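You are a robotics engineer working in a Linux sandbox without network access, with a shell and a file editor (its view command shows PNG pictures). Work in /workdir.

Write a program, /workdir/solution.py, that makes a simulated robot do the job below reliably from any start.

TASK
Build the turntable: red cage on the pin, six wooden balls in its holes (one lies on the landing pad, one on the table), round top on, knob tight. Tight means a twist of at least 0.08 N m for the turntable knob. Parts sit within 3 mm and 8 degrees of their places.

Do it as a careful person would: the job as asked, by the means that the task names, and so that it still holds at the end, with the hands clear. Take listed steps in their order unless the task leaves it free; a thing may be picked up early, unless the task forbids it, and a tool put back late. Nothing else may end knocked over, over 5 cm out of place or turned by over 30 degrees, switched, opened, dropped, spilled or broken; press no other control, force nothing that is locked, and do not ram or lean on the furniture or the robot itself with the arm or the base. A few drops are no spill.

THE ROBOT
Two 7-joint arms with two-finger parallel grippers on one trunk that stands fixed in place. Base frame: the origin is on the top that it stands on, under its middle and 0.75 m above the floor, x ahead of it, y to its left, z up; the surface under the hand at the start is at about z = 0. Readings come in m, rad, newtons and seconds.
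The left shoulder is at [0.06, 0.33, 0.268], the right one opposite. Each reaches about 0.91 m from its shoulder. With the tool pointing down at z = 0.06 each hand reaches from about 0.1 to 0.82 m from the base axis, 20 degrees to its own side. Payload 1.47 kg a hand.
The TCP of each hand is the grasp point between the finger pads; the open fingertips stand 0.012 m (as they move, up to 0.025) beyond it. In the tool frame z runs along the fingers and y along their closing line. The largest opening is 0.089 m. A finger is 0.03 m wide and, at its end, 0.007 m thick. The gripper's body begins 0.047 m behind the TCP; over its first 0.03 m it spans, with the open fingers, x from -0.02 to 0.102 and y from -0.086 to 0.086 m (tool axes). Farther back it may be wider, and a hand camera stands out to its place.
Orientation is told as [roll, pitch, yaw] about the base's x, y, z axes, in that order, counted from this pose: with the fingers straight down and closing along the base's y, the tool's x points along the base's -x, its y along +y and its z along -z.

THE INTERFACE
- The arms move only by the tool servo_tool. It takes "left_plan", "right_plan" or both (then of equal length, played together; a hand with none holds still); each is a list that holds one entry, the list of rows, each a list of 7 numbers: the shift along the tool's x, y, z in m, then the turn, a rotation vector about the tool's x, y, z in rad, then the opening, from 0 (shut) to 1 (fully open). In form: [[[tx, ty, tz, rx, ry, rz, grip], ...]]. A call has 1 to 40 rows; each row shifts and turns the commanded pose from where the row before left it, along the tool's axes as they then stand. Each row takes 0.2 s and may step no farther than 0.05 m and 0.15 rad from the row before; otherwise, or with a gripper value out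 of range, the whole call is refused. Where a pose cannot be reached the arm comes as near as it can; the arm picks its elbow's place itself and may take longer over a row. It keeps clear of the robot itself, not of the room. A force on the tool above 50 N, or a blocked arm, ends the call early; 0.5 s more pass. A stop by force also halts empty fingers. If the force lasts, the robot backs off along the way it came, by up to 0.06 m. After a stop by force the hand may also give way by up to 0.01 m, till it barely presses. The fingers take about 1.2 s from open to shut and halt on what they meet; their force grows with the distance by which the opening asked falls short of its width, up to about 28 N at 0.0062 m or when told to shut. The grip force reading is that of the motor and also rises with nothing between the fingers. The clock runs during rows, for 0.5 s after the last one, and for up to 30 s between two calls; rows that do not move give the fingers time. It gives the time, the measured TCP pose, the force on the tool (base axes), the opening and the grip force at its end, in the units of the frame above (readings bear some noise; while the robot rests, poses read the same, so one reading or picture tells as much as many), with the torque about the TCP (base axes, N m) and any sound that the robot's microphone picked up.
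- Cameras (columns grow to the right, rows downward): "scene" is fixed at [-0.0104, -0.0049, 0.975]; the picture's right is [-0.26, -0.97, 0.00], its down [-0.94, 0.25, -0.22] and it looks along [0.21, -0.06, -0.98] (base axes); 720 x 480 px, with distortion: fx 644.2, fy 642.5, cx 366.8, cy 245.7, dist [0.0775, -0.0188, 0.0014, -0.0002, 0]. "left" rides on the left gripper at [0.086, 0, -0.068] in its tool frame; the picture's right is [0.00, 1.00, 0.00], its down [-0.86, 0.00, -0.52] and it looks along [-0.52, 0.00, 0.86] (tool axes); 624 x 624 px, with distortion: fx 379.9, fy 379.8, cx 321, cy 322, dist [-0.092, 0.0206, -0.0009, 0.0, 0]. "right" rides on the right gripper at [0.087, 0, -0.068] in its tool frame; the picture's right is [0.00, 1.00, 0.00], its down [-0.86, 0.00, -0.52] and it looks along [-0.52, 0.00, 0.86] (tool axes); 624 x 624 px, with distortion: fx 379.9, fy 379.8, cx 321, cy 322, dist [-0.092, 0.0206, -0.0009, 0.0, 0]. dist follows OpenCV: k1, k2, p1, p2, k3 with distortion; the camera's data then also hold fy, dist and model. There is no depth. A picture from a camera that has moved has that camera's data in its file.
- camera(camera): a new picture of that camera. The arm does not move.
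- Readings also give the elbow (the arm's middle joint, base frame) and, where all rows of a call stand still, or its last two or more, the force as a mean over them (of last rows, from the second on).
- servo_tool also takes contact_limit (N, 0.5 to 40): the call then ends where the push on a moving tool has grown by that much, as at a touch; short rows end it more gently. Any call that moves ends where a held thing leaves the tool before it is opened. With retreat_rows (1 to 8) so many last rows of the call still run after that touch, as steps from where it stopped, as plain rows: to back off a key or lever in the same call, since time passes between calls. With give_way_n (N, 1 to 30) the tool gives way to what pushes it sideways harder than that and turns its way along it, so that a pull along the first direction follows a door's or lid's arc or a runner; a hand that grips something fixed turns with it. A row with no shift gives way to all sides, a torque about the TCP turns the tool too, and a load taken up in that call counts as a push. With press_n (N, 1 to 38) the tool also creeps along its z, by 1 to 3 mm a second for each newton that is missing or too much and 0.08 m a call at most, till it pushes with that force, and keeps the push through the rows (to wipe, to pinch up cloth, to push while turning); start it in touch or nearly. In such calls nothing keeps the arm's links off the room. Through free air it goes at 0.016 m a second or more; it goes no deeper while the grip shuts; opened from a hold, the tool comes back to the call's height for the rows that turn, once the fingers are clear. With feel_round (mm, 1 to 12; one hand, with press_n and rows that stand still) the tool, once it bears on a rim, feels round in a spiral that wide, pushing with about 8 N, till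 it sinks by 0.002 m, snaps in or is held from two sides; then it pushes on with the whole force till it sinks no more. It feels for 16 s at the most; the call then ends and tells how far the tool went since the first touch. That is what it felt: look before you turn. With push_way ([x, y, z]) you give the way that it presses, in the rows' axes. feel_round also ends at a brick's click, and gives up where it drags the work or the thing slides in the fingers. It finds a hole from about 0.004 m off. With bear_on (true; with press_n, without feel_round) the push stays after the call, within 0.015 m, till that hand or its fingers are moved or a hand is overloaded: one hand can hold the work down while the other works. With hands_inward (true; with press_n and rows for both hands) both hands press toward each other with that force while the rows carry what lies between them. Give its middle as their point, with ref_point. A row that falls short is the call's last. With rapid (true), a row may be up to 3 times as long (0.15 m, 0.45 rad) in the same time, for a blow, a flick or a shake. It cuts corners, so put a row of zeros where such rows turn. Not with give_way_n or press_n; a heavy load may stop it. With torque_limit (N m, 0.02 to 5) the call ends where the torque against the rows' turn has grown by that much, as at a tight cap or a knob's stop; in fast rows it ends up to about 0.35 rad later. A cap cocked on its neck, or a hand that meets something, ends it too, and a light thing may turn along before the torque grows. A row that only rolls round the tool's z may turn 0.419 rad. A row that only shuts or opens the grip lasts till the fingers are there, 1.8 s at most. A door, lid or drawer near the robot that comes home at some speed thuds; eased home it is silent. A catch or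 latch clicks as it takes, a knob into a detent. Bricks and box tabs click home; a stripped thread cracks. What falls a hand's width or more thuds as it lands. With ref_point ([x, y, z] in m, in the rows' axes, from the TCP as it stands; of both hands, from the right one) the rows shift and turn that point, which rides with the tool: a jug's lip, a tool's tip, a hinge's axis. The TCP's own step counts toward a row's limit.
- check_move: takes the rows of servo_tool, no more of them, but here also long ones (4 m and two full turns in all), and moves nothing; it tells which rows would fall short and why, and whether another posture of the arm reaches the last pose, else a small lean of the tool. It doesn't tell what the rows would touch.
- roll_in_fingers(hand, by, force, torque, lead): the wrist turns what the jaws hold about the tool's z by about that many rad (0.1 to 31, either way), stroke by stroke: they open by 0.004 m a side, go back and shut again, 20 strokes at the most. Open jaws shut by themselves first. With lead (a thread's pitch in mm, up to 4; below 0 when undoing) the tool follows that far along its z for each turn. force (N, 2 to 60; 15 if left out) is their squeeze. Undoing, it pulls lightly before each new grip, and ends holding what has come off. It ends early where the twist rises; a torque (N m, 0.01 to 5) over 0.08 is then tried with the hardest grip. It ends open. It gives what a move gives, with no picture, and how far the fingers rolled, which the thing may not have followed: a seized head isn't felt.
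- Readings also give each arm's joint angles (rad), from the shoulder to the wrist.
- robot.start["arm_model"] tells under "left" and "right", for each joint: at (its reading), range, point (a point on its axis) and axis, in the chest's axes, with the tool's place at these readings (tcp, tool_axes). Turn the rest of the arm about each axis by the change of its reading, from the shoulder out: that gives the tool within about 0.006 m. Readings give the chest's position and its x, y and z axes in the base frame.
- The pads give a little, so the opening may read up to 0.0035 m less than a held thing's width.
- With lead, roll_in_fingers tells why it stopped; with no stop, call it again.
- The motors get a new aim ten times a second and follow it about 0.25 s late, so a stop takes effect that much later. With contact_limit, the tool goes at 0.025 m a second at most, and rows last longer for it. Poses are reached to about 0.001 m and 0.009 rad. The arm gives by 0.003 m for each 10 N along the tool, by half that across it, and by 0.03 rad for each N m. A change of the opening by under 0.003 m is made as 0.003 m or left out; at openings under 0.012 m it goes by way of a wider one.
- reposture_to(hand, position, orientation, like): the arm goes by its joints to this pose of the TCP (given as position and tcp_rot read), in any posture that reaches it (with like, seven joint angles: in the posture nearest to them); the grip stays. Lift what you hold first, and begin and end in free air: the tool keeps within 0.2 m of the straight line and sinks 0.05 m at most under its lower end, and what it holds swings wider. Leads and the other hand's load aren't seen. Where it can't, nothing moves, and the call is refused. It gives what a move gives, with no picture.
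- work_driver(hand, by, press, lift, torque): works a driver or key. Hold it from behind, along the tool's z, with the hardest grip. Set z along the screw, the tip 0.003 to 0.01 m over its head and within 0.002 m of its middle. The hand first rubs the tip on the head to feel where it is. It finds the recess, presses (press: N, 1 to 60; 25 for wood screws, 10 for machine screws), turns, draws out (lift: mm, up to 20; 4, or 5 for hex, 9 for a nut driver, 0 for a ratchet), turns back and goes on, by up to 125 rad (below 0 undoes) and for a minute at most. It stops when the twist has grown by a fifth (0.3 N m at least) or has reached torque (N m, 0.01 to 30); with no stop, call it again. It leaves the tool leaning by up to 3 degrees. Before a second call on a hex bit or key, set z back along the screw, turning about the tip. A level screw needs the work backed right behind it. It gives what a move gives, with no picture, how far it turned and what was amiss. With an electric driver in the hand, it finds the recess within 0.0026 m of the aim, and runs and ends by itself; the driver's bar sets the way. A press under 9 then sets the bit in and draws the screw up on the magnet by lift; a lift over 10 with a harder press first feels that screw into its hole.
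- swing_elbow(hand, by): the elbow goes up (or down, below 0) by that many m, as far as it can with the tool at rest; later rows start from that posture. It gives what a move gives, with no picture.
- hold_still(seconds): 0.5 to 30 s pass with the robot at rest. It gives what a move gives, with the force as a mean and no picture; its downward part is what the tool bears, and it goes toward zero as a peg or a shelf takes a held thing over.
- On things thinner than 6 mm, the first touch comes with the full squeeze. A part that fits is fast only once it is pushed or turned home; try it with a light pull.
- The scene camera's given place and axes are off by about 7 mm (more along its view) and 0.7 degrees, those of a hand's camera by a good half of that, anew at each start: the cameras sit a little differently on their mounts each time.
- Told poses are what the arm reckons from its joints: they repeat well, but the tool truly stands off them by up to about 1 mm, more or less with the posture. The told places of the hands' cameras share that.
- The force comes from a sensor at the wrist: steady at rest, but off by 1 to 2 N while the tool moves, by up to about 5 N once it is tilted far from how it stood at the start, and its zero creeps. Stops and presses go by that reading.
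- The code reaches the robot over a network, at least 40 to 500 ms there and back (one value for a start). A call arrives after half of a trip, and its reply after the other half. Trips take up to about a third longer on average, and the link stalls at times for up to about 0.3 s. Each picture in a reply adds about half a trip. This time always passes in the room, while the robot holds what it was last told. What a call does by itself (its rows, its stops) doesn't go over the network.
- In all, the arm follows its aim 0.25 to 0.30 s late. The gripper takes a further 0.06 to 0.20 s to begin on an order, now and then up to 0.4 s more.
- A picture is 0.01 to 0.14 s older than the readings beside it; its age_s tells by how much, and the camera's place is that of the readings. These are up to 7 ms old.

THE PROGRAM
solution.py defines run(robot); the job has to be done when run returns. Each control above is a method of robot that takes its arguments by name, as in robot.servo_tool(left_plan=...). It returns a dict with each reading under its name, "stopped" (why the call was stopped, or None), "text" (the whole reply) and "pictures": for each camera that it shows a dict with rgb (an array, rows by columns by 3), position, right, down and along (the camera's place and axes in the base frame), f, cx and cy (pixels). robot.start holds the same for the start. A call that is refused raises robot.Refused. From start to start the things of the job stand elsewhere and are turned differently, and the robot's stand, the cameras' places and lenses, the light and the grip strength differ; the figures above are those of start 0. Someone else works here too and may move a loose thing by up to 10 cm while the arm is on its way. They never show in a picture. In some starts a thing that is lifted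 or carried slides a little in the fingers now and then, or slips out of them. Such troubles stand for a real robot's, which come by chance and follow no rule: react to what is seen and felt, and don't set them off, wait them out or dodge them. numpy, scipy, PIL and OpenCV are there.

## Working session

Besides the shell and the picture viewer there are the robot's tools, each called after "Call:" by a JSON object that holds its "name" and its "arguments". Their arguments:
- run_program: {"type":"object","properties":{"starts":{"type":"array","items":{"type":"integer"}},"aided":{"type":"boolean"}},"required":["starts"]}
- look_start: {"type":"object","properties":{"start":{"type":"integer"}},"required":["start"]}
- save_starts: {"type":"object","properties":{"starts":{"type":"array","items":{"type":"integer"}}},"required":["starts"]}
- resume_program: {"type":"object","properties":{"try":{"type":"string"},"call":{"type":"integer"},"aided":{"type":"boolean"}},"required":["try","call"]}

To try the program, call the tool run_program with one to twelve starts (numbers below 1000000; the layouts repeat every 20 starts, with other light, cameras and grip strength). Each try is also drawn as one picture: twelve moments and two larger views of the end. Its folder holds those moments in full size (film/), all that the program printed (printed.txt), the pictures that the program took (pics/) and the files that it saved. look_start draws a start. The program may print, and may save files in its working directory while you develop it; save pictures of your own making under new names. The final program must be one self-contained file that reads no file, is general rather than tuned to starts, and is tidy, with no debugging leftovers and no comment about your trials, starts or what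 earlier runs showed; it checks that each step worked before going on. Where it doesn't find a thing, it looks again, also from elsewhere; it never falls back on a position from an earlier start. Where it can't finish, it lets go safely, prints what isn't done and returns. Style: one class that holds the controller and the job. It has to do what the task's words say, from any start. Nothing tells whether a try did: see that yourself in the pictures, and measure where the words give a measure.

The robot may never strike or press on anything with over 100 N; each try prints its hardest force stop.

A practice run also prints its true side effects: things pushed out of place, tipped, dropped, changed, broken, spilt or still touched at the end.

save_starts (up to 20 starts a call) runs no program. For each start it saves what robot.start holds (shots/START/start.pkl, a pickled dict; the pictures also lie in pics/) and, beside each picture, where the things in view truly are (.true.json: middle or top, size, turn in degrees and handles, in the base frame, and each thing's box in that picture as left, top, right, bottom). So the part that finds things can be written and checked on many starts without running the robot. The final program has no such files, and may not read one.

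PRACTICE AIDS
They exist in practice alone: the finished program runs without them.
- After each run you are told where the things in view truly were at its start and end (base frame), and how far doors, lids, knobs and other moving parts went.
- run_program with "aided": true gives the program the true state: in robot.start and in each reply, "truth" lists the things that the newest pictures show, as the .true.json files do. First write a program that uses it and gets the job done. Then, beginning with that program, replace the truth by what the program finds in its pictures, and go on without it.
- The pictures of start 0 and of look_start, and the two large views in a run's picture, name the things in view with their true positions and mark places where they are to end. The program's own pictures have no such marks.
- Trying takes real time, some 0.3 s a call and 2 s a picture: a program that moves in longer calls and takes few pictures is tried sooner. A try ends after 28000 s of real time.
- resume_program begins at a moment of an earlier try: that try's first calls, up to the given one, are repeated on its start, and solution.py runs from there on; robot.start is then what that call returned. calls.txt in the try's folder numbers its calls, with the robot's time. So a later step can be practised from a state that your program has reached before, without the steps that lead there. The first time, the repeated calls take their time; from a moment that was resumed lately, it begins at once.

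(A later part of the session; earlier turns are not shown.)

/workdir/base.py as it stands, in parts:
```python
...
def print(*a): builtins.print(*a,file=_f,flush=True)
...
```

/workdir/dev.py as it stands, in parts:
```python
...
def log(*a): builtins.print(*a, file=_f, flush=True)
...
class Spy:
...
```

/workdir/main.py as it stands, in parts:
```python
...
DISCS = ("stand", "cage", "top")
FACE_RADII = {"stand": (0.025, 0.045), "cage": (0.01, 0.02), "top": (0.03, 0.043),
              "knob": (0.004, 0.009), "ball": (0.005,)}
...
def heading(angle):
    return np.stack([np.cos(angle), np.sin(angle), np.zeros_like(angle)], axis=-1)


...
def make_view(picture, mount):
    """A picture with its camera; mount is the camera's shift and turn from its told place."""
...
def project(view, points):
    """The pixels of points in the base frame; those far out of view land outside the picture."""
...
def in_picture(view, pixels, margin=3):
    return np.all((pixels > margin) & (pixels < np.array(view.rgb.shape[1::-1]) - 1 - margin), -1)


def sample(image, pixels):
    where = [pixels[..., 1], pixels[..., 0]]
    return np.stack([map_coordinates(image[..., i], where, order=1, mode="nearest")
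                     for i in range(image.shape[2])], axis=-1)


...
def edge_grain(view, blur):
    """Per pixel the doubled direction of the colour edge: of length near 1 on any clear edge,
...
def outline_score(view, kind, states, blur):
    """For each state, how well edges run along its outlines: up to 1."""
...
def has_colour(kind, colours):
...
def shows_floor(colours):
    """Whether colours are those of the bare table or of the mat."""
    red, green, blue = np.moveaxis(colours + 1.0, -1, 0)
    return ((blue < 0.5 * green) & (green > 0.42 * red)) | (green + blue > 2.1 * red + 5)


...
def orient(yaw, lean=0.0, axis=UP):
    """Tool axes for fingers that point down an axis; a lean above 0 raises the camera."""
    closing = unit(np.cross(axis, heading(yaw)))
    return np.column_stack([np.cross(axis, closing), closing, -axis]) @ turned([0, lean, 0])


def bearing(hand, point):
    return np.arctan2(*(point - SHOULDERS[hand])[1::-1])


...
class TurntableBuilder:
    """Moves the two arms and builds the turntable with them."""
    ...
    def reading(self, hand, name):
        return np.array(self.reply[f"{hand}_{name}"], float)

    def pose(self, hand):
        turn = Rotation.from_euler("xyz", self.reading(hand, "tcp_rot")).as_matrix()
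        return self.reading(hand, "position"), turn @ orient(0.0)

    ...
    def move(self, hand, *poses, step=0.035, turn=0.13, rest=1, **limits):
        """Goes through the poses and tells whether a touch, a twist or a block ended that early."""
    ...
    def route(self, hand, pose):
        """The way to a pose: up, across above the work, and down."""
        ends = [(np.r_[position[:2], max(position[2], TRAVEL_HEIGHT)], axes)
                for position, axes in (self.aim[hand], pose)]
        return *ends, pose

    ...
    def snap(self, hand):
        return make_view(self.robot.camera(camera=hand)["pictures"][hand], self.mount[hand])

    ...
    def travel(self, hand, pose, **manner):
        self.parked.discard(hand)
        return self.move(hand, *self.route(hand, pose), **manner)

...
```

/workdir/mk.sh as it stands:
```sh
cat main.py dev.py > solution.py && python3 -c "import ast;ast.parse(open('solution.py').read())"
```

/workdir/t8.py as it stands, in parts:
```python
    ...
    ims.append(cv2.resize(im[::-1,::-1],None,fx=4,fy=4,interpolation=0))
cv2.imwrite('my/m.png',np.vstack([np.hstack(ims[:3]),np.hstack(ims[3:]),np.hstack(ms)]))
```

Call:
{"name": "run_program", "arguments": {"starts": [3], "aided": true}}

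```text
start 3: the program ran to its end; ended at 291 s after 198 calls; force stops 0; side effects: none; picture: runs/009_start3/film.png
truly, at the start (base frame, m): ball cage middle [0.31, 0.098, 0.013], turned -78.0 degrees; wooden ball middle [0.262, 0.008, 0.014], turned -90.0 degrees; wooden ball middle [0.262, -0.036, 0.014], turned -90.0 degrees; wooden ball middle [0.31, 0.008, 0.014], turned 90.0 degrees; wooden ball middle [0.31, -0.036, 0.014], turned 90.0 degrees; wooden ball middle [0.487, 0.01, 0.028], turned -89.0 degrees; wooden ball middle [0.348, 0.242, 0.01], turned 100.0 degrees; round top middle [0.291, -0.297, 0.019], turned -77.0 degrees; turntable knob middle [0.36, -0.014, 0.012], turned -90.0 degrees; right arrow key middle [0.446, 0.252, 0.104], slid to -0.0 (shut 0.0, open 0.002); down arrow key middle [0.435, 0.269, 0.104], slid to -0.0 (shut 0.0, open 0.002); up arrow key middle [0.423, 0.286, 0.104], slid to -0.0 (shut 0.0, open 0.002); turntable stand middle [0.31, -0.14, 0.045], turned -90.0 degrees; left arrow key middle [0.411, 0.303, 0.104], slid to -0.0 (shut 0.0, open 0.002); right shift key middle [0.458, 0.275, 0.104], slid to -0.0 (shut 0.0, open 0.002); slash key middle [0.44, 0.301, 0.104], slid to -0.0 (shut 0.0, open 0.002)
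truly, at the end (base frame, m): ball cage middle [0.309, -0.141, 0.047], turned -88.0 degrees; wooden ball middle [0.278, -0.124, 0.048], turned -118.0 degrees; wooden ball middle [0.34, -0.156, 0.048], turned -151.0 degrees; wooden ball middle [0.31, 0.008, 0.014], turned 90.0 degrees; wooden ball middle [0.28, -0.16, 0.048], turned 132.0 degrees; wooden ball middle [0.487, 0.01, 0.028], turned -89.0 degrees; wooden ball middle [0.34, -0.122, 0.048], turned 144.0 degrees; round top middle [0.291, -0.297, 0.019], turned -77.0 degrees; turntable knob middle [0.36, -0.014, 0.012], turned -90.0 degrees; left arrow key middle [0.411, 0.303, 0.104], slid to -0.0 (shut 0.0, open 0.002); up arrow key middle [0.423, 0.286, 0.104], slid to -0.0 (shut 0.0, open 0.002); down arrow key middle [0.435, 0.269, 0.104], slid to -0.0 (shut 0.0, open 0.002); right arrow key middle [0.446, 0.252, 0.104], slid to -0.0 (shut 0.0, open 0.002); full stop key middle [0.43, 0.315, 0.104], slid to -0.0 (shut 0.0, open 0.002); slash key middle [0.44, 0.301, 0.104], slid to -0.0 (shut 0.0, open 0.002); right shift key middle [0.458, 0.275, 0.104], slid to -0.0 (shut 0.0, open 0.002)
truly, parts that move: right arrow key slides from 0 (shut) to 2 (open) mm: -0 at the start, -0 to -0 on the way, -0 at the end; down arrow key slides from 0 (shut) to 2 (open) mm: -0 at the start, -0 to -0 on the way, -0 at the end; up arrow key slides from 0 (shut) to 2 (open) mm: -0 at the start, -0 to -0 on the way, -0 at the end; left arrow key slides from 0 (shut) to 2 (open) mm: -0 at the start, -0 to -0 on the way, -0 at the end; right shift key slides from 0 (shut) to 2 (open) mm: -0 at the start, -0 to -0 on the way, -0 at the end; slash key slides from 0 (shut) to 2 (open) mm: -0 at the start, -0 to -0 on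 the way, -0 at the end; space key slides from 0 (shut) to 2 (open) mm: -0 at the start, -0 to -0 on the way, -0 at the end; comma key slides from 0 (shut) to 2 (open) mm: -0 at the start, -0 to -0 on the way, -0 at the end
Not done: six balls in the cage, top on, knob tight (the cage is no longer seen on the pin).
```

```bash
cd /workdir && grep -v "^#.* t=.*'travel'" runs/009_start3/log.txt | grep -v " pic " | cut -c1-210
```

```text
#1 t=2.0 l [0.3002, 0.2402, 0.2994] [-0.002, -0.002, 0.141] F [0.0, 0.1, 0.1] Tz 0.0 w 0.0888 0.0 j7 -2.307 ['park', 'choose', 'look']   
      TRUTH ball cage [0.31, 0.098, 0.013] -78.0 0
      TRUTH wooden ball [0.262, 0.008, 0.014] -90.0 101
      TRUTH wooden ball [0.262, -0.036, 0.014] -90.0 79
      TRUTH wooden ball [0.31, 0.008, 0.014] 90.0 114
      TRUTH wooden ball [0.31, -0.036, 0.014] 90.0 166
      TRUTH wooden ball [0.487, 0.01, 0.028] -89.0 61
      TRUTH wooden ball [0.348, 0.242, 0.01] 100.0 98
      TRUTH round top [0.291, -0.297, 0.019] -77.0 0
      TRUTH turntable knob [0.36, -0.014, 0.012] -90.0 0
   SPOT stand [ 0.27   -0.2     0.0385] 0.38 pics 0 1
     SEEN stand 0.38 [ 0.3081 -0.148   0.0393  0.      0.      0.    ] 0.98 
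     SEEN stand 0.38 [ 0.2904 -0.3057  0.0043  0.      0.      0.    ] 0.27 
     SEEN stand 0.38 [0.4885 0.0072 0.0255 0.     0.     0.    ] 0.22 
   CAL True right [ 0.0066  0.0005  0.0005 -0.0043  0.0054 -0.0018] [ 0.3112 -0.1397  0.0378]
#20 t=31.4 r [0.2696, -0.5502, 0.3302] [0.0, -0.002, -1.305] F [0.0, 0.3, -0.2] Tz -0.01 w 0.0888 0.1 j7 -1.868 ['park', 'choose', 'look']   
   CAL True left [-0.0039 -0.0026 -0.004  -0.0022  0.0108 -0.0044] [ 0.3091 -0.14    0.0383]
   SPOT cage [0.3791 0.06   0.013 ] 0.38 pics 10 11
     SEEN cage 0.38 [ 0.3094  0.0979  0.0129 -0.0096  0.0073 -0.3096] 0.98 err [-0.6 -0.1 -0.1] tilt 0
   SPOT cage [0.3094 0.0979 0.0129] 0.25 pics 12 13
     SEEN cage 0.25 [ 0.3095  0.098   0.0138  0.014   0.0053 -0.3107] 0.99 err [-0.5  0.   0.8] tilt 0
   PLAN left cage ('cost 3.24', 'yaw 0.17', (np.float64(0.0),))
#47 t=73.3 l [0.3107, 0.0986, 0.0808] [-0.005, 0.019, 0.174] F [0.1, 0.4, 0.0] Tz 0.0 w 0.042 0.0 j7 -2.121 ['grasp', 'fetch', 'mount_disc'] {'contact_limit': 4}  
#49 t=77.5 l [0.31, 0.0987, 0.0403] [-0.005, 0.017, 0.175] F [-0.1, 0.1, 0.1] Tz 0.01 w 0.042 0.0 j7 -2.238 ['grasp', 'fetch', 'mount_disc'] {'contact_limit': 4}  
#50 t=79.2 l [0.3101, 0.0985, 0.0406] [-0.005, 0.017, 0.175] F [0.1, -0.3, 0.4] Tz 0.01 w 0.028 27.6 j7 -2.238 ['grip', 'grasp', 'fetch']   
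   GRASP cage True
      TRUTH ball cage [0.31, -0.14, 0.108] -88.0 1
   HELD cage slid [0.2 0.7 1.1] [-1.4 -0.3] err [-1.   0.4 -0. ] tilt 1
#54 t=86.1 l [0.3105, -0.1407, 0.1307] [-0.007, 0.025, 0.0] F [0.1, 0.1, -0.8] Tz 0.01 w 0.028 28.1 j7 -2.211 ['lower_on_pin', 'mount_disc']   
#55 t=93.1 l [0.3094, -0.1411, 0.0746] [-0.007, 0.025, 0.0] F [0.4, 0.2, 0.6] Tz 0.0 w 0.028 28.3 j7 -2.243 ['lower_on_pin', 'mount_disc'] {'contact_limit': 4} STOP stopped in row 30 (left hand): the force on t
#56 t=94.4 l [0.3093, -0.141, 0.0745] [-0.007, 0.025, 0.0] F [-0.3, 0.3, -0.1] Tz 0.01 w 0.0336 0.0 j7 -2.243 ['grip', 'release', 'mount_disc']   
#57 t=95.9 l [0.3094, -0.1404, 0.1348] [-0.009, 0.023, 0.0] F [0.3, -0.1, 0.1] Tz 0.0 w 0.0336 0.0 j7 -2.192 ['release', 'mount_disc']   
      TRUTH ball cage [0.309, -0.141, 0.047] -88.0 0
   SPOT cage [ 0.3091 -0.14    0.0473] 0.2 pics 16 17
     SEEN cage 0.2 [ 0.309  -0.1409  0.0466 -0.0017 -0.0004 -0.4827] 0.91 err [-0.   0.1 -0.4] tilt 0
   SEATED cage True [ 0.3091 -0.1404  0.0383] [-0.4827  0.5645  1.6117  2.6589  3.7061  4.7533]
   SPOT cage [ 0.3091 -0.1404  0.0473] 0.2 pics 18 19
     SEEN cage 0.2 [ 0.3092 -0.1409  0.0463 -0.0007  0.0003 -0.4827] 0.87 err [ 0.2  0.1 -0.7] tilt 0
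   SEATED cage True [ 0.3091 -0.1405  0.0383] [-0.4827  0.5645  1.6117  2.6589  3.7061  4.7533]
   SPOT ball [0.3791 0.0595 0.016 ] 0.38 pics 20 21
     SEEN ball 0.38 [ 0.2622 -0.0364  0.0133  0.      0.      0.    ] 0.52 err [ 0.2 -0.4 -0.7] tilt 79
     SEEN ball 0.38 [0.2621 0.0077 0.0135 0.     0.     0.    ] 0.49 err [ 0.1 -0.3 -0.5] tilt 101
     SEEN ball 0.38 [ 0.3103 -0.0362  0.0134  0.      0.      0.    ] 0.47 err [ 0.3 -0.2 -0.6] tilt 166
     SEEN ball 0.38 [0.3469 0.2422 0.0098 0.     0.     0.    ] 0.46 err [-1.1  0.2 -0.2] tilt 98
     SEEN ball 0.38 [0.3102 0.0079 0.0142 0.     0.     0.    ] 0.45 err [ 0.2 -0.1  0.2] tilt 114
     SEEN ball 0.38 [ 0.2811 -0.1579  0.0501  0.      0.      0.    ] 0.40 err [  19.1 -121.9   36.1] tilt 79
     SEEN ball 0.38 [ 0.3109 -0.1772  0.0433  0.      0.      0.    ] 0.37 err [   0.9 -141.2   29.3] tilt 166
     SEEN ball 0.38 [0.4827 0.0104 0.0398 0.     0.     0.    ] 0.35 err [-4.3  0.4 11.8] tilt 61
     SEEN ball 0.38 [ 0.4913 -0.0742  0.0252  0.      0.      0.    ] 0.32 err [  4.3 -84.2  -2.8] tilt 61
     SEEN ball 0.38 [ 0.5884 -0.0748  0.0042  0.      0.      0.    ] 0.22 err [101.4 -84.8 -23.8] tilt 61
   SPOT ball [ 0.2622 -0.0364  0.0133] 0.25 pics 22 23
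     SEEN ball 0.25 [ 0.3097 -0.0356  0.0136  0.      0.      0.    ] 0.60 err [-0.3  0.4 -0.4] tilt 166
     SEEN ball 0.25 [0.3098 0.0085 0.0129 0.     0.     0.    ] 0.53 err [-0.2  0.5 -1.1] tilt 114
     SEEN ball 0.25 [0.2615 0.0083 0.013  0.     0.     0.    ] 0.50 err [-0.5  0.3 -1. ] tilt 101
     SEEN ball 0.25 [ 0.2616 -0.0359  0.014   0.      0.      0.    ] 0.49 err [-0.4  0.1 -0. ] tilt 79
   PLAN left ball ('cost 0.03', 'yaw 0.00', (np.float64(0.0),))
#84 t=133.4 l [0.2615, -0.036, 0.0742] [0.0, 0.0, 0.002] F [0.0, 0.0, 0.2] Tz 0.01 w 0.0332 0.0 j7 -2.147 ['grasp', 'fetch', 'load_balls'] {'contact_limit': 4}  
#86 t=137.4 l [0.2614, -0.0355, 0.0345] [0.0, 0.0, 0.002] F [0.3, 0.3, 0.0] Tz 0.01 w 0.0332 0.0 j7 -2.238 ['grasp', 'fetch', 'load_balls'] {'contact_limit': 4}  
#87 t=138.9 l [0.2613, -0.036, 0.0348] [-0.002, 0.0, 0.002] F [-0.3, -0.9, 0.7] Tz 0.01 w 0.0188 28.6 j7 -2.238 ['grip', 'grasp', 'fetch']   
   GRASP ball True
      TRUTH wooden ball [0.341, -0.157, 0.075] -118.0 79
   HELD ball slid [-0.6  0.2  1. ] [-0.  0.] err [-0.5  0.  -0.7] tilt 79
#91 t=145.9 l [0.3393, -0.1566, 0.076] [0.003, 0.0, -0.478] F [0.0, 0.1, 0.0] Tz 0.01 w 0.0188 27.4 j7 -2.779 ['drop_in', 'load_balls'] {'contact_limit': 4}  
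#92 t=147.7 l [0.3393, -0.1566, 0.0762] [0.004, 0.0, -0.484] F [-0.1, 0.4, 0.1] Tz 0.01 w 0.0252 0.1 j7 -2.784 ['grip', 'release', 'drop_in']   
#93 t=149.2 l [0.3391, -0.1566, 0.1362] [0.002, -0.002, -0.484] F [-0.1, 0.1, 0.0] Tz 0.01 w 0.0252 0.0 j7 -2.749 ['release', 'drop_in', 'load_balls']   
      TRUTH wooden ball [0.34, -0.157, 0.048] -149.0 93
   SPOT cage [ 0.3091 -0.1405  0.0473] 0.2 pics 26 27
     SEEN cage 0.2 [ 0.3089 -0.1408  0.0467 -0.0027 -0.0009 -0.4816] 0.85 err [-0.1  0.2 -0.3] tilt 0
   SEATED cage True [ 0.3091 -0.1405  0.0383] [0.5656 1.6128 2.6599 3.7071 4.7543]
   SPOT ball [0.2621 0.0077 0.0135] 0.25 pics 28 29
     SEEN ball 0.25 [ 0.3101 -0.0358  0.0135  0.      0.      0.    ] 0.60 err [ 0.1  0.2 -0.5] tilt 166
     SEEN ball 0.25 [0.3101 0.0083 0.013  0.     0.     0.    ] 0.55 err [ 0.1  0.3 -1. ] tilt 114
     SEEN ball 0.25 [0.2619 0.008  0.0131 0.     0.     0.    ] 0.53 err [-0.1  0.  -0.9] tilt 101
     SEEN ball 0.25 [ 0.2591 -0.0378  0.0016  0.      0.      0.    ] 0.23 err [ -2.9 -45.8 -12.4] tilt 101
   PLAN left ball ('cost 0.00', 'yaw 0.00', (np.float64(0.0),))
#108 t=171.9 l [0.2615, 0.0085, 0.0741] [0.003, 0.0, 0.002] F [0.1, 0.2, 0.4] Tz 0.01 w 0.0332 0.0 j7 -2.108 ['grasp', 'fetch', 'load_balls'] {'contact_limit': 4}  
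#110 t=175.7 l [0.262, 0.0087, 0.0357] [0.003, 0.0, 0.003] F [0.0, 0.2, 0.3] Tz 0.01 w 0.0332 0.0 j7 -2.276 ['grasp', 'fetch', 'load_balls'] {'contact_limit': 4}  
#111 t=177.4 l [0.262, 0.0082, 0.0361] [0.002, 0.0, 0.002] F [0.4, -1.6, 0.8] Tz 0.01 w 0.0188 27.9 j7 -2.276 ['grip', 'grasp', 'fetch']   
   GRASP ball True
      TRUTH wooden ball [0.278, -0.123, 0.074] -118.0 102
   HELD ball slid [0.4 0.1 2.2] [0. 0.] err [-0.3 -0.6 -0.9] tilt 102
#115 t=184.2 l [0.2783, -0.1245, 0.0776] [0.002, 0.003, -0.482] F [0.1, 0.5, -0.3] Tz 0.02 w 0.0188 27.3 j7 -2.737 ['drop_in', 'load_balls'] {'contact_limit': 4}  
#116 t=185.7 l [0.2782, -0.1245, 0.0776] [0.002, 0.003, -0.482] F [0.3, 0.4, -0.2] Tz 0.02 w 0.0244 0.0 j7 -2.737 ['grip', 'release', 'drop_in']   
#117 t=187.3 l [0.2781, -0.1237, 0.1378] [0.002, 0.001, -0.482] F [0.1, 0.1, 0.0] Tz 0.01 w 0.0244 0.0 j7 -2.669 ['release', 'drop_in', 'load_balls']   
      TRUTH wooden ball [0.278, -0.124, 0.048] -118.0 102
   SPOT cage [ 0.3091 -0.1405  0.0473] 0.2 pics 32 33
     SEEN cage 0.2 [ 0.3089 -0.1406  0.0465 -0.0042  0.0007 -0.4817] 0.80 err [-0.1  0.4 -0.5] tilt 0
   SEATED cage True [ 0.3091 -0.1405  0.0383] [0.5655 1.6127 3.7071 4.7543]
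   SPOT ball [ 0.3103 -0.0362  0.0134] 0.25 pics 34 35
     SEEN ball 0.25 [0.3091 0.008  0.0151 0.     0.     0.    ] 0.53 err [-0.9  0.   1.1] tilt 114
     SEEN ball 0.25 [ 0.3093 -0.0359  0.0159  0.      0.      0.    ] 0.52 err [-0.7  0.1  1.9] tilt 166
     SEEN ball 0.25 [ 0.2779 -0.1259  0.0448  0.      0.      0.    ] 0.46 err [-0.1 -1.9 -3.2] tilt 102
     SEEN ball 0.25 [0.2637 0.01   0.0062 0.     0.     0.    ] 0.42 err [-46.3   2.   -7.8] tilt 114
     SEEN ball 0.25 [ 0.2638 -0.034   0.0065  0.      0.      0.    ] 0.21 err [-46.2   2.   -7.5] tilt 166
   PLAN left ball ('cost 0.06', 'yaw 0.00', (np.float64(0.0),))
#132 t=210.3 l [0.3097, -0.0356, 0.0771] [-0.002, 0.003, 0.0] F [-0.1, 0.2, -0.2] Tz 0.01 w 0.0328 0.1 j7 -2.386 ['grasp', 'fetch', 'load_balls'] {'contact_limit': 4}  
#134 t=214.3 l [0.3088, -0.0352, 0.035] [-0.002, 0.005, -0.002] F [0.1, 0.1, 0.0] Tz 0.02 w 0.0328 0.0 j7 -2.487 ['grasp', 'fetch', 'load_balls'] {'contact_limit': 4}  
#135 t=216.0 l [0.309, -0.0358, 0.0356] [0.0, 0.001, 0.0] F [0.1, -1.1, 1.0] Tz 0.02 w 0.0188 27.7 j7 -2.48 ['grip', 'grasp', 'fetch']   
   GRASP ball True
      TRUTH wooden ball [0.28, -0.158, 0.074] 122.0 165
   HELD ball slid [0.1 0.9 1. ] [ 0. -0.] err [-0.8 -0.  -0.4] tilt 165
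#139 t=222.9 l [0.28, -0.16, 0.0756] [0.003, 0.002, 0.564] F [-0.2, 0.4, 0.1] Tz 0.01 w 0.0188 27.9 j7 -1.763 ['drop_in', 'load_balls'] {'contact_limit': 4}  
#140 t=224.4 l [0.2799, -0.1601, 0.0757] [0.003, 0.002, 0.562] F [-0.1, 0.5, 0.2] Tz 0.01 w 0.0256 0.1 j7 -1.763 ['grip', 'release', 'drop_in']   
#141 t=226.0 l [0.2803, -0.1595, 0.1362] [0.002, 0.002, 0.562] F [-0.2, 0.2, -0.4] Tz 0.01 w 0.0256 0.1 j7 -1.707 ['release', 'drop_in', 'load_balls']   
      TRUTH wooden ball [0.28, -0.16, 0.048] 132.0 160
   SPOT cage [ 0.3091 -0.1405  0.0473] 0.2 pics 38 39
     SEEN cage 0.2 [ 0.3088 -0.1404  0.0473  0.0011 -0.0007 -0.4807] 0.74 err [-0.2  0.6  0.3] tilt 0
   SEATED cage True [ 0.3091 -0.1405  0.0383] [0.5665 1.6137 4.7553]
   SPOT ball [0.3469 0.2422 0.0098] 0.25 pics 40 41
     SEEN ball 0.25 [0.3481 0.2421 0.009  0.     0.     0.    ] 0.59 err [ 0.1  0.1 -1. ] tilt 98
   PLAN left ball ('cost 0.08', 'yaw 0.17', (np.float64(0.0),))
#156 t=250.9 l [0.3473, 0.2425, 0.0702] [0.002, 0.005, 0.173] F [0.0, 0.1, -0.2] Tz 0.02 w 0.0332 0.0 j7 -1.995 ['grasp', 'fetch', 'load_balls'] {'contact_limit': 4}  
#158 t=254.7 l [0.3477, 0.242, 0.0318] [0.002, 0.005, 0.173] F [0.1, 0.4, 0.0] Tz 0.01 w 0.0332 0.0 j7 -1.955 ['grasp', 'fetch', 'load_balls'] {'contact_limit': 4}  
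#159 t=256.4 l [0.3474, 0.242, 0.0317] [0.002, 0.005, 0.173] F [0.0, 0.5, 0.1] Tz 0.01 w 0.0188 27.9 j7 -1.955 ['grip', 'grasp', 'fetch']   
   GRASP ball True
      TRUTH wooden ball [0.338, -0.121, 0.073] 122.0 98
   HELD ball slid [-1.2  0.7  2.2] [-0.  0.] err [0.1 0.4 0.1] tilt 98
#163 t=265.0 l [0.3371, -0.123, 0.0776] [-0.001, 0.0, 0.565] F [-0.2, 0.3, 0.0] Tz 0.02 w 0.0188 27.8 j7 -0.824 ['drop_in', 'load_balls'] {'contact_limit': 4}  
#164 t=266.8 l [0.3372, -0.1229, 0.0777] [-0.001, -0.002, 0.565] F [0.0, 0.1, 0.1] Tz 0.02 w 0.0244 0.0 j7 -0.824 ['grip', 'release', 'drop_in']   
#165 t=268.4 l [0.3376, -0.1228, 0.1387] [-0.003, -0.002, 0.565] F [0.5, 0.4, -0.3] Tz 0.01 w 0.0244 0.1 j7 -0.855 ['release', 'drop_in', 'load_balls']   
      TRUTH wooden ball [0.34, -0.122, 0.048] 144.0 80
#169 CHECKFAIL choose<look<spot<seated<load_balls left hand would fall short: row 2, 3 (row 2: joint 1 at its end (1 is at the shoulder); short by 0.051 m and 0.0 rad; another posture of the arm reaches the las
#170 CHECKFAIL choose<look<spot<seated<load_balls left hand would fall short: row 2, 3 (row 2: joint 1 at its end (1 is at the shoulder); short by 0.045 m and 0.122 rad; another posture of the arm reaches the l
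#171 CHECKFAIL choose<look<spot<seated<load_balls left hand would fall short: row 2, 3 (row 2: joint 1 at its end (1 is at the shoulder); short by 0.055 m and 0.14 rad; another posture of the arm reaches the la
#172 CHECKFAIL choose<look<spot<seated<load_balls left hand would fall short: row 2, 3 (row 2: joint 1 at its end (1 is at the shoulder); short by 0.036 m and 0.209 rad; another posture of the arm reaches the l
#173 CHECKFAIL choose<look<spot<seated<load_balls left hand would fall short: row 2, 3, 4 (row 2: joint 1 at its end (1 is at the shoulder); short by 0.025 m and 0.175 rad; another posture of the arm reaches th
#174 CHECKFAIL choose<look<spot<seated<load_balls left hand would fall short: row 2, 3, 4 (row 2: joint 1 at its end (1 is at the shoulder); short by 0.025 m and 0.244 rad; another posture of the arm reaches th
#175 CHECKFAIL choose<look<spot<seated<load_balls left hand would fall short: row 2, 3 (row 2: joint 1 at its end (1 is at the shoulder); short by 0.101 m and 0.0 rad; another posture of the arm reaches the las
#176 CHECKFAIL choose<look<spot<seated<load_balls left hand would fall short: row 2, 3 (row 2: joint 1 at its end (1 is at the shoulder); short by 0.082 m and 0.105 rad; another posture of the arm reaches the l
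#177 CHECKFAIL choose<look<spot<seated<load_balls left hand would fall short: row 2, 3, 4, 5 (row 2: joint 1 at its end (1 is at the shoulder); short by 0.015 m and 0.262 rad; another posture of the arm reaches
#178 CHECKFAIL choose<look<spot<seated<load_balls left hand would fall short: row 2, 3, 4 (row 2: joint 1 at its end (1 is at the shoulder); short by 0.039 m and 0.332 rad; another posture of the arm reaches th
#179 CHECKFAIL choose<look<spot<seated<load_balls left hand would fall short: row 2, 3, 4, 5 (row 2: joint 1 at its end (1 is at the shoulder); short by 0.023 m and 0.244 rad; another posture of the arm reaches
#180 CHECKFAIL choose<look<spot<seated<load_balls left hand would fall short: row 2, 3, 4, 5 (row 2: joint 1 at its end (1 is at the shoulder); short by 0.022 m and 0.279 rad; another posture of the arm reaches
#181 CHECKFAIL choose<look<spot<seated<load_balls left hand would fall short: row 2, 3, 4, 5 (row 2: joint 1 at its end (1 is at the shoulder); short by 0.023 m and 0.314 rad; another posture of the arm reaches
   SPOT cage [ 0.3091 -0.1405  0.0473] 0.2 pics 43 44
   SEATED cage False [ 0.3091 -0.1405  0.0383] 
#185 CHECKFAIL choose<look<spot<seated<load_balls left hand would fall short: row 2, 3 (row 2: joint 1 at its end (1 is at the shoulder); short by 0.051 m and 0.0 rad; another posture of the arm reaches the las
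#186 CHECKFAIL choose<look<spot<seated<load_balls left hand would fall short: row 2, 3 (row 2: joint 1 at its end (1 is at the shoulder); short by 0.045 m and 0.122 rad; another posture of the arm reaches the l
#187 CHECKFAIL choose<look<spot<seated<load_balls left hand would fall short: row 2, 3 (row 2: joint 1 at its end (1 is at the shoulder); short by 0.055 m and 0.14 rad; another posture of the arm reaches the la
#188 CHECKFAIL choose<look<spot<seated<load_balls left hand would fall short: row 2, 3 (row 2: joint 1 at its end (1 is at the shoulder); short by 0.036 m and 0.209 rad; another posture of the arm reaches the l
#189 CHECKFAIL choose<look<spot<seated<load_balls left hand would fall short: row 2, 3, 4 (row 2: joint 1 at its end (1 is at the shoulder); short by 0.025 m and 0.175 rad; another posture of the arm reaches th
#190 CHECKFAIL choose<look<spot<seated<load_balls left hand would fall short: row 2, 3, 4 (row 2: joint 1 at its end (1 is at the shoulder); short by 0.025 m and 0.244 rad; another posture of the arm reaches th
#191 CHECKFAIL choose<look<spot<seated<load_balls left hand would fall short: row 2, 3 (row 2: joint 1 at its end (1 is at the shoulder); short by 0.101 m and 0.0 rad; another posture of the arm reaches the las
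#192 CHECKFAIL choose<look<spot<seated<load_balls left hand would fall short: row 2, 3 (row 2: joint 1 at its end (1 is at the shoulder); short by 0.082 m and 0.105 rad; another posture of the arm reaches the l
#193 CHECKFAIL choose<look<spot<seated<load_balls left hand would fall short: row 2, 3, 4, 5 (row 2: joint 1 at its end (1 is at the shoulder); short by 0.015 m and 0.262 rad; another posture of the arm reaches
#194 CHECKFAIL choose<look<spot<seated<load_balls left hand would fall short: row 2, 3, 4 (row 2: joint 1 at its end (1 is at the shoulder); short by 0.039 m and 0.332 rad; another posture of the arm reaches th
#195 CHECKFAIL choose<look<spot<seated<load_balls left hand would fall short: row 2, 3, 4, 5 (row 2: joint 1 at its end (1 is at the shoulder); short by 0.023 m and 0.244 rad; another posture of the arm reaches
#196 CHECKFAIL choose<look<spot<seated<load_balls left hand would fall short: row 2, 3, 4, 5 (row 2: joint 1 at its end (1 is at the shoulder); short by 0.022 m and 0.279 rad; another posture of the arm reaches
#197 CHECKFAIL choose<look<spot<seated<load_balls left hand would fall short: row 2, 3, 4, 5 (row 2: joint 1 at its end (1 is at the shoulder); short by 0.023 m and 0.314 rad; another posture of the arm reaches
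   SPOT cage [ 0.3091 -0.1405  0.0473] 0.2 pics 44 45
   SEATED cage False [ 0.3091 -0.1405  0.0383] 
#198 t=290.6 l [0.2987, 0.2401, 0.3013] [0.0, 0.0, 0.14] F [0.3, 0.4, -0.1] Tz 0.01 w 0.0888 0.1 j7 -1.489 ['park']   
END cpu 17.711583562 pics 46 calls 198
```

```bash
cd /workdir && cat > lib.py <<'EOF'
from main import *
import pickle,glob,time,sys
np.set_printoptions(suppress=True,linewidth=200,precision=3)
KN={'ball cage':'cage','wooden ball':'ball','round top':'top','turntable knob':'knob'}
def load(d,i):
    p=pickle.load(open(f'{d}/p{i:03d}.pkl','rb'))
    if p['pic']['rgb'].ndim<3: p['pic']['rgb']=cv2.imdecode(p['pic']['rgb'],1)
    if 'mount' in p: p['view']=make_view(p['pic'],p['mount'])
    return p
def loadall(d): return [load(d,i) for i in range(len(glob.glob(d+'/p*.pkl')))]
EOF
cat > mont.py <<'EOF'
from lib import *
ims=[]
for a in sys.argv[1:]:
    if not a.isdigit(): d=a; continue
    p=load(d,int(a)); im=p['pic']['rgb'][:,:,::-1].copy()
    if im.shape[0]!=624: im=cv2.resize(im,(624,624))
    cv2.putText(im,f"{a} {p['tag'][:50]}",(5,20),0,0.6,(0,255,0),2); ims.append(im)
c=len(ims) if len(ims)<4 else 2 if len(ims)==4 else 3
while len(ims)%c: ims.append(ims[0]*0)
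im=np.vstack([np.hstack(ims[i:i+c]) for i in range(0,len(ims),c)])
cv2.imwrite('my/m.png',cv2.resize(im,None,fx=0.75,fy=0.75,interpolation=cv2.INTER_AREA) if len(ims)>2 else im)
EOF
python3 - <<'EOF'
from lib import *
s=pickle.load(open('shots/3/start.pkl','rb')); print(s['arm_model']['left']); print(s['right_joint angles'])
for i,p in enumerate(loadall('runs/009_start3')):
    if i in(0,1,2,3,4,5,6,10,11,12,14,16,22,28,34,38,39,40,41,42,43,44): h=p['cam']; print(i,h[0],p[h+'_position'],p[h+'_joint angles'],p[h+'_elbow'])
EOF
grep -m1 CHECKFAIL runs/009_start3/log.txt
```

```text
{'at': [1.07111, -0.54262, -0.4112, 2.11883, -0.20892, 1.52926, -2.42042], 'range': [[-3.05433, 3.05433], [-2.02458, 2.05949], [-3.05433, 3.05433], [-0.05236, 3.15905], [-3.05433, 3.05433], [-1.65806, 3.10669], [-3.05433, 3.05433]], 'point': [[0.06, 0.33, 0.0], [0.06, 0.33, 0.0], [-0.0125, 0.4628, 0.251], [0.0257, 0.4367, 0.2758], [0.2953, 0.2202, 0.3371], [0.2953, 0.2202, 0.3371], [0.3523, 0.1701, 0.2401]], 'axis': [[0.0, 0.0, -1.0], [0.8777, 0.4792, 0.0], [0.2474, -0.4532, -0.8564], [0.6406, 0.7397, -0.2063], [-0.7494, 0.6608, 0.0421], [0.6614, 0.75, 0.0009], [-0.0001, -0.0011, 1.0]], 'slides': [False, False, False, False, False, False, False], 'tcp': [0.3523, 0.1702, 0.0903], 'tool_axes': [[-1.0, 0.0015, -0.0001], [0.0015, 1.0, 0.0011], [0.0001, 0.0011, -1.0]]}
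[1.098, -0.429, -0.429, 2.159, -0.175, 1.379, -2.403]
0 r [0.3069, -0.1352, 0.332] [1.117, -0.452, -0.424, 2.115, -0.031, 1.606, -2.391] [0.0419, -0.4161, 0.553]
1 r [0.2949, -0.2705, 0.3318] [0.922, -0.749, -0.496, 2.264, -0.183, 1.731, -2.412] [-0.0198, -0.477, 0.514]
2 r [0.3037, -0.1477, 0.2564] [1.047, -0.628, -0.328, 2.485, -0.202, 1.271, -2.239] [0.0089, -0.4532, 0.5339]
3 r [0.3029, -0.1475, 0.1636] [0.951, -0.656, -0.213, 2.841, -0.436, 0.826, -2.025] [-0.0111, -0.4491, 0.5308]
4 r [0.3295, -0.1979, 0.1712] [0.754, -0.565, -0.447, 2.702, 0.019, 0.967, -1.613] [-0.0101, -0.4268, 0.541]
5 r [0.2935, -0.1654, 0.1711] [0.511, -0.592, 0.101, 2.738, 0.063, 0.995, -0.312] [-0.0469, -0.3841, 0.54]
6 l [0.3076, -0.1384, 0.2557] [1.248, 0.187, -0.182, 1.735, 0.04, 1.223, -2.466] [0.1017, 0.2331, 0.5459]
10 l [0.4157, 0.1246, 0.3066] [1.206, -0.094, -0.709, 1.871, 0.049, 1.534, -2.637] [0.0961, 0.3312, 0.563]
11 l [0.4156, -0.005, 0.3071] [1.316, 0.225, -0.723, 1.576, 0.272, 1.581, -2.569] [0.12, 0.238, 0.5451]
12 l [0.3572, 0.1404, 0.1768] [1.251, -0.243, -0.717, 2.363, -0.042, 1.148, -2.552] [0.0831, 0.371, 0.5622]
14 l [0.3107, 0.0986, 0.0808] [1.332, -0.18, -0.614, 2.683, -0.148, 0.62, -2.121] [0.0871, 0.3472, 0.5641]
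16 l [0.2969, -0.1063, 0.1719] [1.62, 0.087, -0.456, 2.164, -0.337, 0.808, -1.752] [0.0801, 0.2561, 0.556]
22 l [0.3093, 0.0058, 0.1773] [1.484, -0.038, -0.646, 2.211, 0.157, 1.114, -2.382] [0.0939, 0.3019, 0.5621]
28 l [0.3094, 0.0509, 0.1782] [1.646, -0.206, -0.853, 2.318, 0.003, 1.117, -2.328] [0.1011, 0.3531, 0.562]
34 l [0.3575, 0.0063, 0.1791] [1.627, 0.12, -0.901, 2.073, 0.26, 1.173, -2.543] [0.097, 0.26, 0.5549]
38 l [0.2969, -0.1067, 0.1724] [2.108, 0.136, -0.963, 2.164, -0.223, 0.794, -1.834] [0.0611, 0.2481, 0.5539]
39 l [0.2966, -0.1744, 0.1725] [2.009, 0.398, -0.871, 1.913, 0.03, 0.85, -1.969] [0.0351, 0.1821, 0.5249]
40 l [0.3763, 0.2989, 0.1748] [1.377, -0.838, -1.161, 2.426, -0.604, 1.37, -2.15] [0.068, 0.5391, 0.4799]
41 l [0.3942, 0.1999, 0.175] [1.791, -0.693, -1.292, 2.297, -0.55, 1.323, -2.295] [0.1481, 0.4909, 0.5031]
42 l [0.3473, 0.2425, 0.0702] [1.461, -0.705, -1.283, 2.759, -0.934, 0.883, -1.995] [0.0898, 0.513, 0.501]
43 l [0.3375, -0.1219, 0.0953] [3.06, -1.087, -1.703, 1.883, -1.14, 1.312, -0.862] [0.3259, 0.3, 0.3979]
44 l [0.2975, -0.1064, 0.1735] [3.012, -1.005, -1.442, 2.061, -1.295, 1.525, -1.192] [0.309, 0.31, 0.431]
#169 CHECKFAIL choose<look<spot<seated<load_balls left hand would fall short: row 2, 3 (row 2: joint 1 at its end (1 is at the shoulder); short by 0.051 m and 0.0 rad; another posture of the arm reaches the last pose)
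```

```bash
cd /workdir && sed -n '140,172p' runs/009_start3/calls.txt | cut -c1-100 | grep -v check_move; cat main.py dev.py > solution.py && cat >> solution.py <<'EOF'
def run(robot):
    spy=Spy(robot); b=spy.b=TurntableBuilder(spy); b.parked.add('right'); h='left'
    b.reply=spy.hold_still(seconds=0.5); b.aim[h]=b.pose(h)
    def J(t): log(t,b.reply[h+'_joint angles'],b.reply[h+'_elbow'],b.reply[h+'_position'])
    J('start')
    b.reply=spy.swing_elbow(hand=h,by=0.2); J('swing'); log(b.reply['text'][-300:])
    def rep():
        j=b.reading(h,'joint angles'); p=b.aim[h][0]
        like=[-bearing(h,p),j[1]*np.cos(j[2]),0,j[3],0,j[5],j[6]]
        b.reply=spy.reposture_to(hand=h,position=p.tolist(),orientation=b.reading(h,'tcp_rot').tolist(),like=list(map(float,like))); J('reposture')
    rep()
    for t in ([0.348,0.242,0.01],[0.31,-0.14,0.04])*3+([0.21,0.2,0.01],[0.21,-0.14,0.04])*2:
        b.travel(h,(np.r_[t[:2],0.17],orient(0.2,0.2))); J(t)
    b.reply=spy.swing_elbow(hand=h,by=0.2); J('swing')
    rep()
EOF
```

```text
140 224.4 s servo_tool
141 226.0 s servo_tool
143 230.3 s servo_tool
144 230.7 s camera
146 233.3 s servo_tool
147 233.7 s camera
149 239.9 s servo_tool
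150 240.3 s camera
152 243.1 s servo_tool
153 243.5 s camera
155 247.9 s servo_tool
156 250.9 s servo_tool
157 251.3 s camera
158 254.7 s servo_tool
159 256.4 s servo_tool
161 262.2 s servo_tool
162 262.6 s camera
163 265.0 s servo_tool
164 266.8 s servo_tool
165 268.4 s servo_tool
167 272.7 s servo_tool
168 273.1 s camera
```

Call:
{"name": "resume_program", "arguments": {"try": "009_start3", "call": 147}}

```text
start 3: the program ran to its end; ended at 278 s after 15 calls; force stops 0; side effects: none; picture: runs/010_start3/film.png
truly, at the start (base frame, m): ball cage middle [0.31, 0.098, 0.013], turned -78.0 degrees; wooden ball middle [0.262, 0.008, 0.014], turned -90.0 degrees; wooden ball middle [0.262, -0.036, 0.014], turned -90.0 degrees; wooden ball middle [0.31, 0.008, 0.014], turned 90.0 degrees; wooden ball middle [0.31, -0.036, 0.014], turned 90.0 degrees; wooden ball middle [0.487, 0.01, 0.028], turned -89.0 degrees; wooden ball middle [0.348, 0.242, 0.01], turned 100.0 degrees; round top middle [0.291, -0.297, 0.019], turned -77.0 degrees; turntable knob middle [0.36, -0.014, 0.012], turned -90.0 degrees; right arrow key middle [0.446, 0.252, 0.104], slid to -0.0 (shut 0.0, open 0.002); down arrow key middle [0.435, 0.269, 0.104], slid to -0.0 (shut 0.0, open 0.002); up arrow key middle [0.423, 0.286, 0.104], slid to -0.0 (shut 0.0, open 0.002); turntable stand middle [0.31, -0.14, 0.045], turned -90.0 degrees; left arrow key middle [0.411, 0.303, 0.104], slid to -0.0 (shut 0.0, open 0.002); right shift key middle [0.458, 0.275, 0.104], slid to -0.0 (shut 0.0, open 0.002); slash key middle [0.44, 0.301, 0.104], slid to -0.0 (shut 0.0, open 0.002)
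truly, at the end (base frame, m): ball cage middle [0.309, -0.141, 0.047], turned -88.0 degrees; wooden ball middle [0.278, -0.124, 0.048], turned -118.0 degrees; wooden ball middle [0.34, -0.156, 0.048], turned -151.0 degrees; wooden ball middle [0.31, 0.008, 0.014], turned 90.0 degrees; wooden ball middle [0.28, -0.16, 0.048], turned 132.0 degrees; wooden ball middle [0.487, 0.01, 0.028], turned -89.0 degrees; wooden ball middle [0.348, 0.242, 0.01], turned 100.0 degrees; round top middle [0.291, -0.297, 0.019], turned -77.0 degrees; turntable knob middle [0.36, -0.014, 0.012], turned -90.0 degrees; turntable stand middle [0.31, -0.14, 0.045], turned -90.0 degrees; ball board middle [0.31, -0.1, 0.007], turned -90.0 degrees; yellow ball middle [0.282, -0.555, 0.019], turned -90.0 degrees; green ball middle [0.289, -0.537, 0.019], turned 90.0 degrees; red ball middle [0.3, -0.563, 0.019], turned 90.0 degrees; blue ball middle [0.308, -0.545, 0.019], turned 90.0 degrees; ball dish middle [0.295, -0.55, 0.018], turned -90.0 degrees
truly, parts that move: right arrow key slides from 0 (shut) to 2 (open) mm: -0 at the start, -0 to -0 on the way, -0 at the end; down arrow key slides from 0 (shut) to 2 (open) mm: -0 at the start, -0 to -0 on the way, -0 at the end; up arrow key slides from 0 (shut) to 2 (open) mm: -0 at the start, -0 to -0 on the way, -0 at the end; left arrow key slides from 0 (shut) to 2 (open) mm: -0 at the start, -0 to -0 on the way, -0 at the end; right shift key slides from 0 (shut) to 2 (open) mm: -0 at the start, -0 to -0 on the way, -0 at the end; slash key slides from 0 (shut) to 2 (open) mm: -0 at the start, -0 to -0 on the way, -0 at the end; space key slides from 0 (shut) to 2 (open) mm: -0 at the start, -0 to -0 on the way, -0 at the end; comma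 key slides from 0 (shut) to 2 (open) mm: -0 at the start, -0 to -0 on the way, -0 at the end
```

```bash
cd /workdir && ls runs; grep -v "'travel'" runs/010*/log.txt | cut -c1-260
```

```text
002_start1
003_start3
004_start3
005_start3
006_start3
007_start14
007_start15
007_start23
007_start4
007_start8
009_start3
010_start3
#1 t=235.3 r [0.2697, -0.5498, 0.3302] [-0.002, -0.003, -1.307] F [0.3, -0.1, -0.3] Tz -0.02 w 0.0888 0.1 j7 -1.868 [''] {'seconds': 0.5}  
start [2.009, 0.398, -0.871, 1.913, 0.03, 0.85, -1.969] [0.035, 0.1821, 0.5251] [0.2966, -0.1743, 0.1723]
#2 t=236.7 l [0.2966, -0.1743, 0.1721] [0.0, -0.3, -0.004] F [0.1, 0.0, 0.1] Tz 0.01 w 0.0884 0.0 j7 -1.902 [''] {'hand': 'left', 'by': 0.2}  {'left hand out of reach, approached as far as the arm can': 'row 1'}
swing [1.881, 0.351, -0.723, 1.913, -0.066, 0.852, -1.902] [0.051, 0.1879, 0.5299] [0.2966, -0.1743, 0.1721]
, -0.3]
right_ft_torque: [0.02, 0.06, -0.02]
right_width: 0.0888
right_finger_force: 0.0
right_joint angles: [0.562, -1.08, -0.752, 2.22, -0.672, 1.801, -1.868]
right_elbow: [-0.124, -0.4881, 0.4399]
chest position: [-0.0, -0.0, 0.2679]
chest axes: [[1.0, 0.0, 0.0], [0.0, 1.0, 0.0], [0.0, 0.0, 1.0]]
#3 t=238.3 l [0.2971, -0.1742, 0.1718] [0.003, -0.304, -0.004] F [0.0, 0.0, -0.3] Tz 0.01 w 0.0884 0.0 j7 -1.752 ['rep'] {'hand': 'left', 'position': [0.2966, -0.1743, 0.1723], 'orientation': [0.0, -0.3, -0.004], 'like': [1.1321194339316805, 0.2631882924341072
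reposture [1.442, 0.283, -0.236, 1.902, -0.286, 0.88, -1.752] [0.0891, 0.2021, 0.535] [0.2971, -0.1742, 0.1718]
[0.348, 0.242, 0.01] [0.984, -0.48, -0.702, 2.546, -0.215, 1.155, -2.471] [0.0331, 0.4319, 0.5471] [0.3473, 0.2421, 0.1703]
[0.31, -0.14, 0.04] [1.377, 0.335, -0.415, 1.803, 0.351, 1.133, -2.131] [0.1079, 0.1951, 0.5288] [0.3095, -0.1393, 0.1703]
[0.348, 0.242, 0.01] [0.991, -0.482, -0.71, 2.546, -0.22, 1.154, -2.468] [0.034, 0.4328, 0.5461] [0.3475, 0.2423, 0.1694]
[0.31, -0.14, 0.04] [1.384, 0.337, -0.424, 1.799, 0.354, 1.136, -2.135] [0.1082, 0.194, 0.529] [0.3097, -0.1397, 0.1706]
[0.348, 0.242, 0.01] [1.018, -0.49, -0.733, 2.543, -0.232, 1.159, -2.456] [0.0349, 0.4359, 0.5451] [0.3479, 0.2422, 0.1699]
[0.31, -0.14, 0.04] [1.4, 0.339, -0.44, 1.803, 0.36, 1.134, -2.138] [0.1062, 0.1941, 0.5292] [0.3089, -0.1398, 0.1698]
[0.21, 0.2, 0.01] [1.052, -0.948, -0.463, 2.868, -0.215, 1.288, -2.08] [-0.0241, 0.5249, 0.477] [0.2095, 0.2004, 0.1695]
[0.21, -0.14, 0.04] [1.454, 0.169, -0.284, 2.014, 0.284, 1.023, -1.925] [0.0859, 0.2328, 0.5481] [0.2095, -0.1392, 0.1697]
[0.21, 0.2, 0.01] [1.073, -0.956, -0.48, 2.866, -0.229, 1.293, -2.063] [-0.0199, 0.528, 0.475] [0.2094, 0.1999, 0.1695]
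[0.21, -0.14, 0.04] [1.484, 0.173, -0.316, 2.012, 0.29, 1.025, -1.93] [0.085, 0.232, 0.5479] [0.2099, -0.1392, 0.1701]
#14 t=276.4 l [0.2099, -0.1393, 0.1701] [0.0, 0.197, 0.199] F [0.2, 0.5, -0.1] Tz 0.03 w 0.0884 0.1 j7 -1.93 [''] {'hand': 'left', 'by': 0.2}  {'left hand out of reach, approached as far as the arm can': 'row 1'}
swing [1.484, 0.171, -0.316, 2.012, 0.29, 1.025, -1.93] [0.085, 0.233, 0.5478] [0.2099, -0.1393, 0.1701]
#15 t=277.9 l [0.2095, -0.1401, 0.1704] [0.0, 0.197, 0.199] F [0.2, 0.3, 0.0] Tz 0.02 w 0.0884 0.1 j7 -1.883 ['rep'] {'hand': 'left', 'position': [0.21, -0.14, 0.17], 'orientation': [0.0, 0.197, 0.199], 'like': [1.2618655828711551, 0.16253312089346936, 0.0, 2.
reposture [1.168, 0.164, 0.017, 2.012, 0.227, 1.012, -1.883] [0.0981, 0.2381, 0.5479] [0.2095, -0.1401, 0.1704]
```

```bash
cd /workdir && cat > ed.py <<'EOF'
def edit(*pairs,f='/workdir/main.py'):
    s=open(f).read()
    for a,b in zip(pairs[::2],pairs[1::2]):
        if isinstance(a,tuple):
            i=s.index(a[0]); j=s.index(a[1],i+1); s=s[:i]+b+s[j:]
        else:
            assert s.count(a)==1,(s.count(a),a); s=s.replace(a,b)
    open(f,'w').write(s)
EOF
python3 - <<'EOF'
from ed import edit
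edit('''        self.travel(hand, choice[1])
        return self.snap(hand)

    def travel(self, hand, pose, **manner):
        self.parked.discard(hand)
        return self.move(hand, *self.route(hand, pose), **manner)
''','''        self.travel(hand, choice[1])
        self.raise_elbow(hand)
        return self.snap(hand)
''',
'''    def park(self, hand):''','''    def travel(self, hand, pose, **manner):
        self.parked.discard(hand)
        return self.move(hand, *self.route(hand, pose), **manner)

    def raise_elbow(self, hand):
        """Undoes the sideways drift of the elbow, which would run the shoulder into its stop."""
        joints = self.reading(hand, "joint angles")
        if abs(joints[2]) > 0.4:
            position, axes = self.aim[hand]
            joints[[0, 2]] = -bearing(hand, position - 0.247 * axes[:, 2]), 0.0
            with suppress(self.robot.Refused):
                self.reply = self.robot.reposture_to(
                    hand=hand, position=position.tolist(), like=joints.tolist(),
                    orientation=Rotation.from_matrix(axes @ orient(0.0)).as_euler("xyz").tolist())

    def park(self, hand):''',
'from types import','from contextlib import suppress\nfrom types import',
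('def ring_colours','def candidates'),'''def ring_pixels(view, states, radii):
    """The pixels on level rings round each state."""
    ring = (np.array(radii)[:, None, None] * heading(np.arange(8) * np.pi / 4)).reshape(-1, 3)
    return project(view, states[..., None, :3] + ring)


def likeness(view, kind, states):
    """For each state, how much the picture looks like such a part there: up to 1."""
    fits = in_picture(view, project(view, states[:, :3]))
    face = sample(view.rgb, ring_pixels(view, states[fits], FACE_RADII[kind]))
    coloured = has_colour(kind, face).mean(-1) > 0.6
    if kind == "knob":
        around = sample(view.rgb, ring_pixels(view, states[fits], [0.022]))
        coloured &= np.median(around.sum(-1), axis=-1) > 1.15 * np.median(face.sum(-1), axis=-1)
    fits[fits] = coloured
    scores = np.zeros(len(states))
    if kind in DISCS:
        scores[fits] = outline_score(view, kind + " rim", states[fits], 3.0)
    else:
        marks = sample(edge_grain(view, 0.7), ring_pixels(view, states[fits], FACE_RADII[kind]))
        scores[fits] = (outline_score(view, kind, states[fits], 0.7)
                        - np.linalg.norm(marks, axis=-1).mean(-1))
    return scores


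''',
'"ball": (0.005,)}','"ball": (0.0025, 0.005)}',
'shows_floor(ring_colours(seen.views[0], stand, [0.053])).mean() < 0.3','shows_floor(sample(view.rgb, ring_pixels(view, stand, [0.053]))).mean() < 0.3',
'''            state = seen.state
            if seen.clarity''','''            state, view = seen.state, seen.views[0]
            if seen.clarity''')
EOF
sh mk.sh
cat > sl.sh <<'EOF'
# short log
grep -v "'travel'\|'raise_elbow'\| pic \|'park'\|'release'" $1/log.txt | sed "s/'//g; s/ 0\.  */ /g; s/contact_limit/cl/" | cut -c1-${2:-170}
EOF
```

```text
(no output)
```

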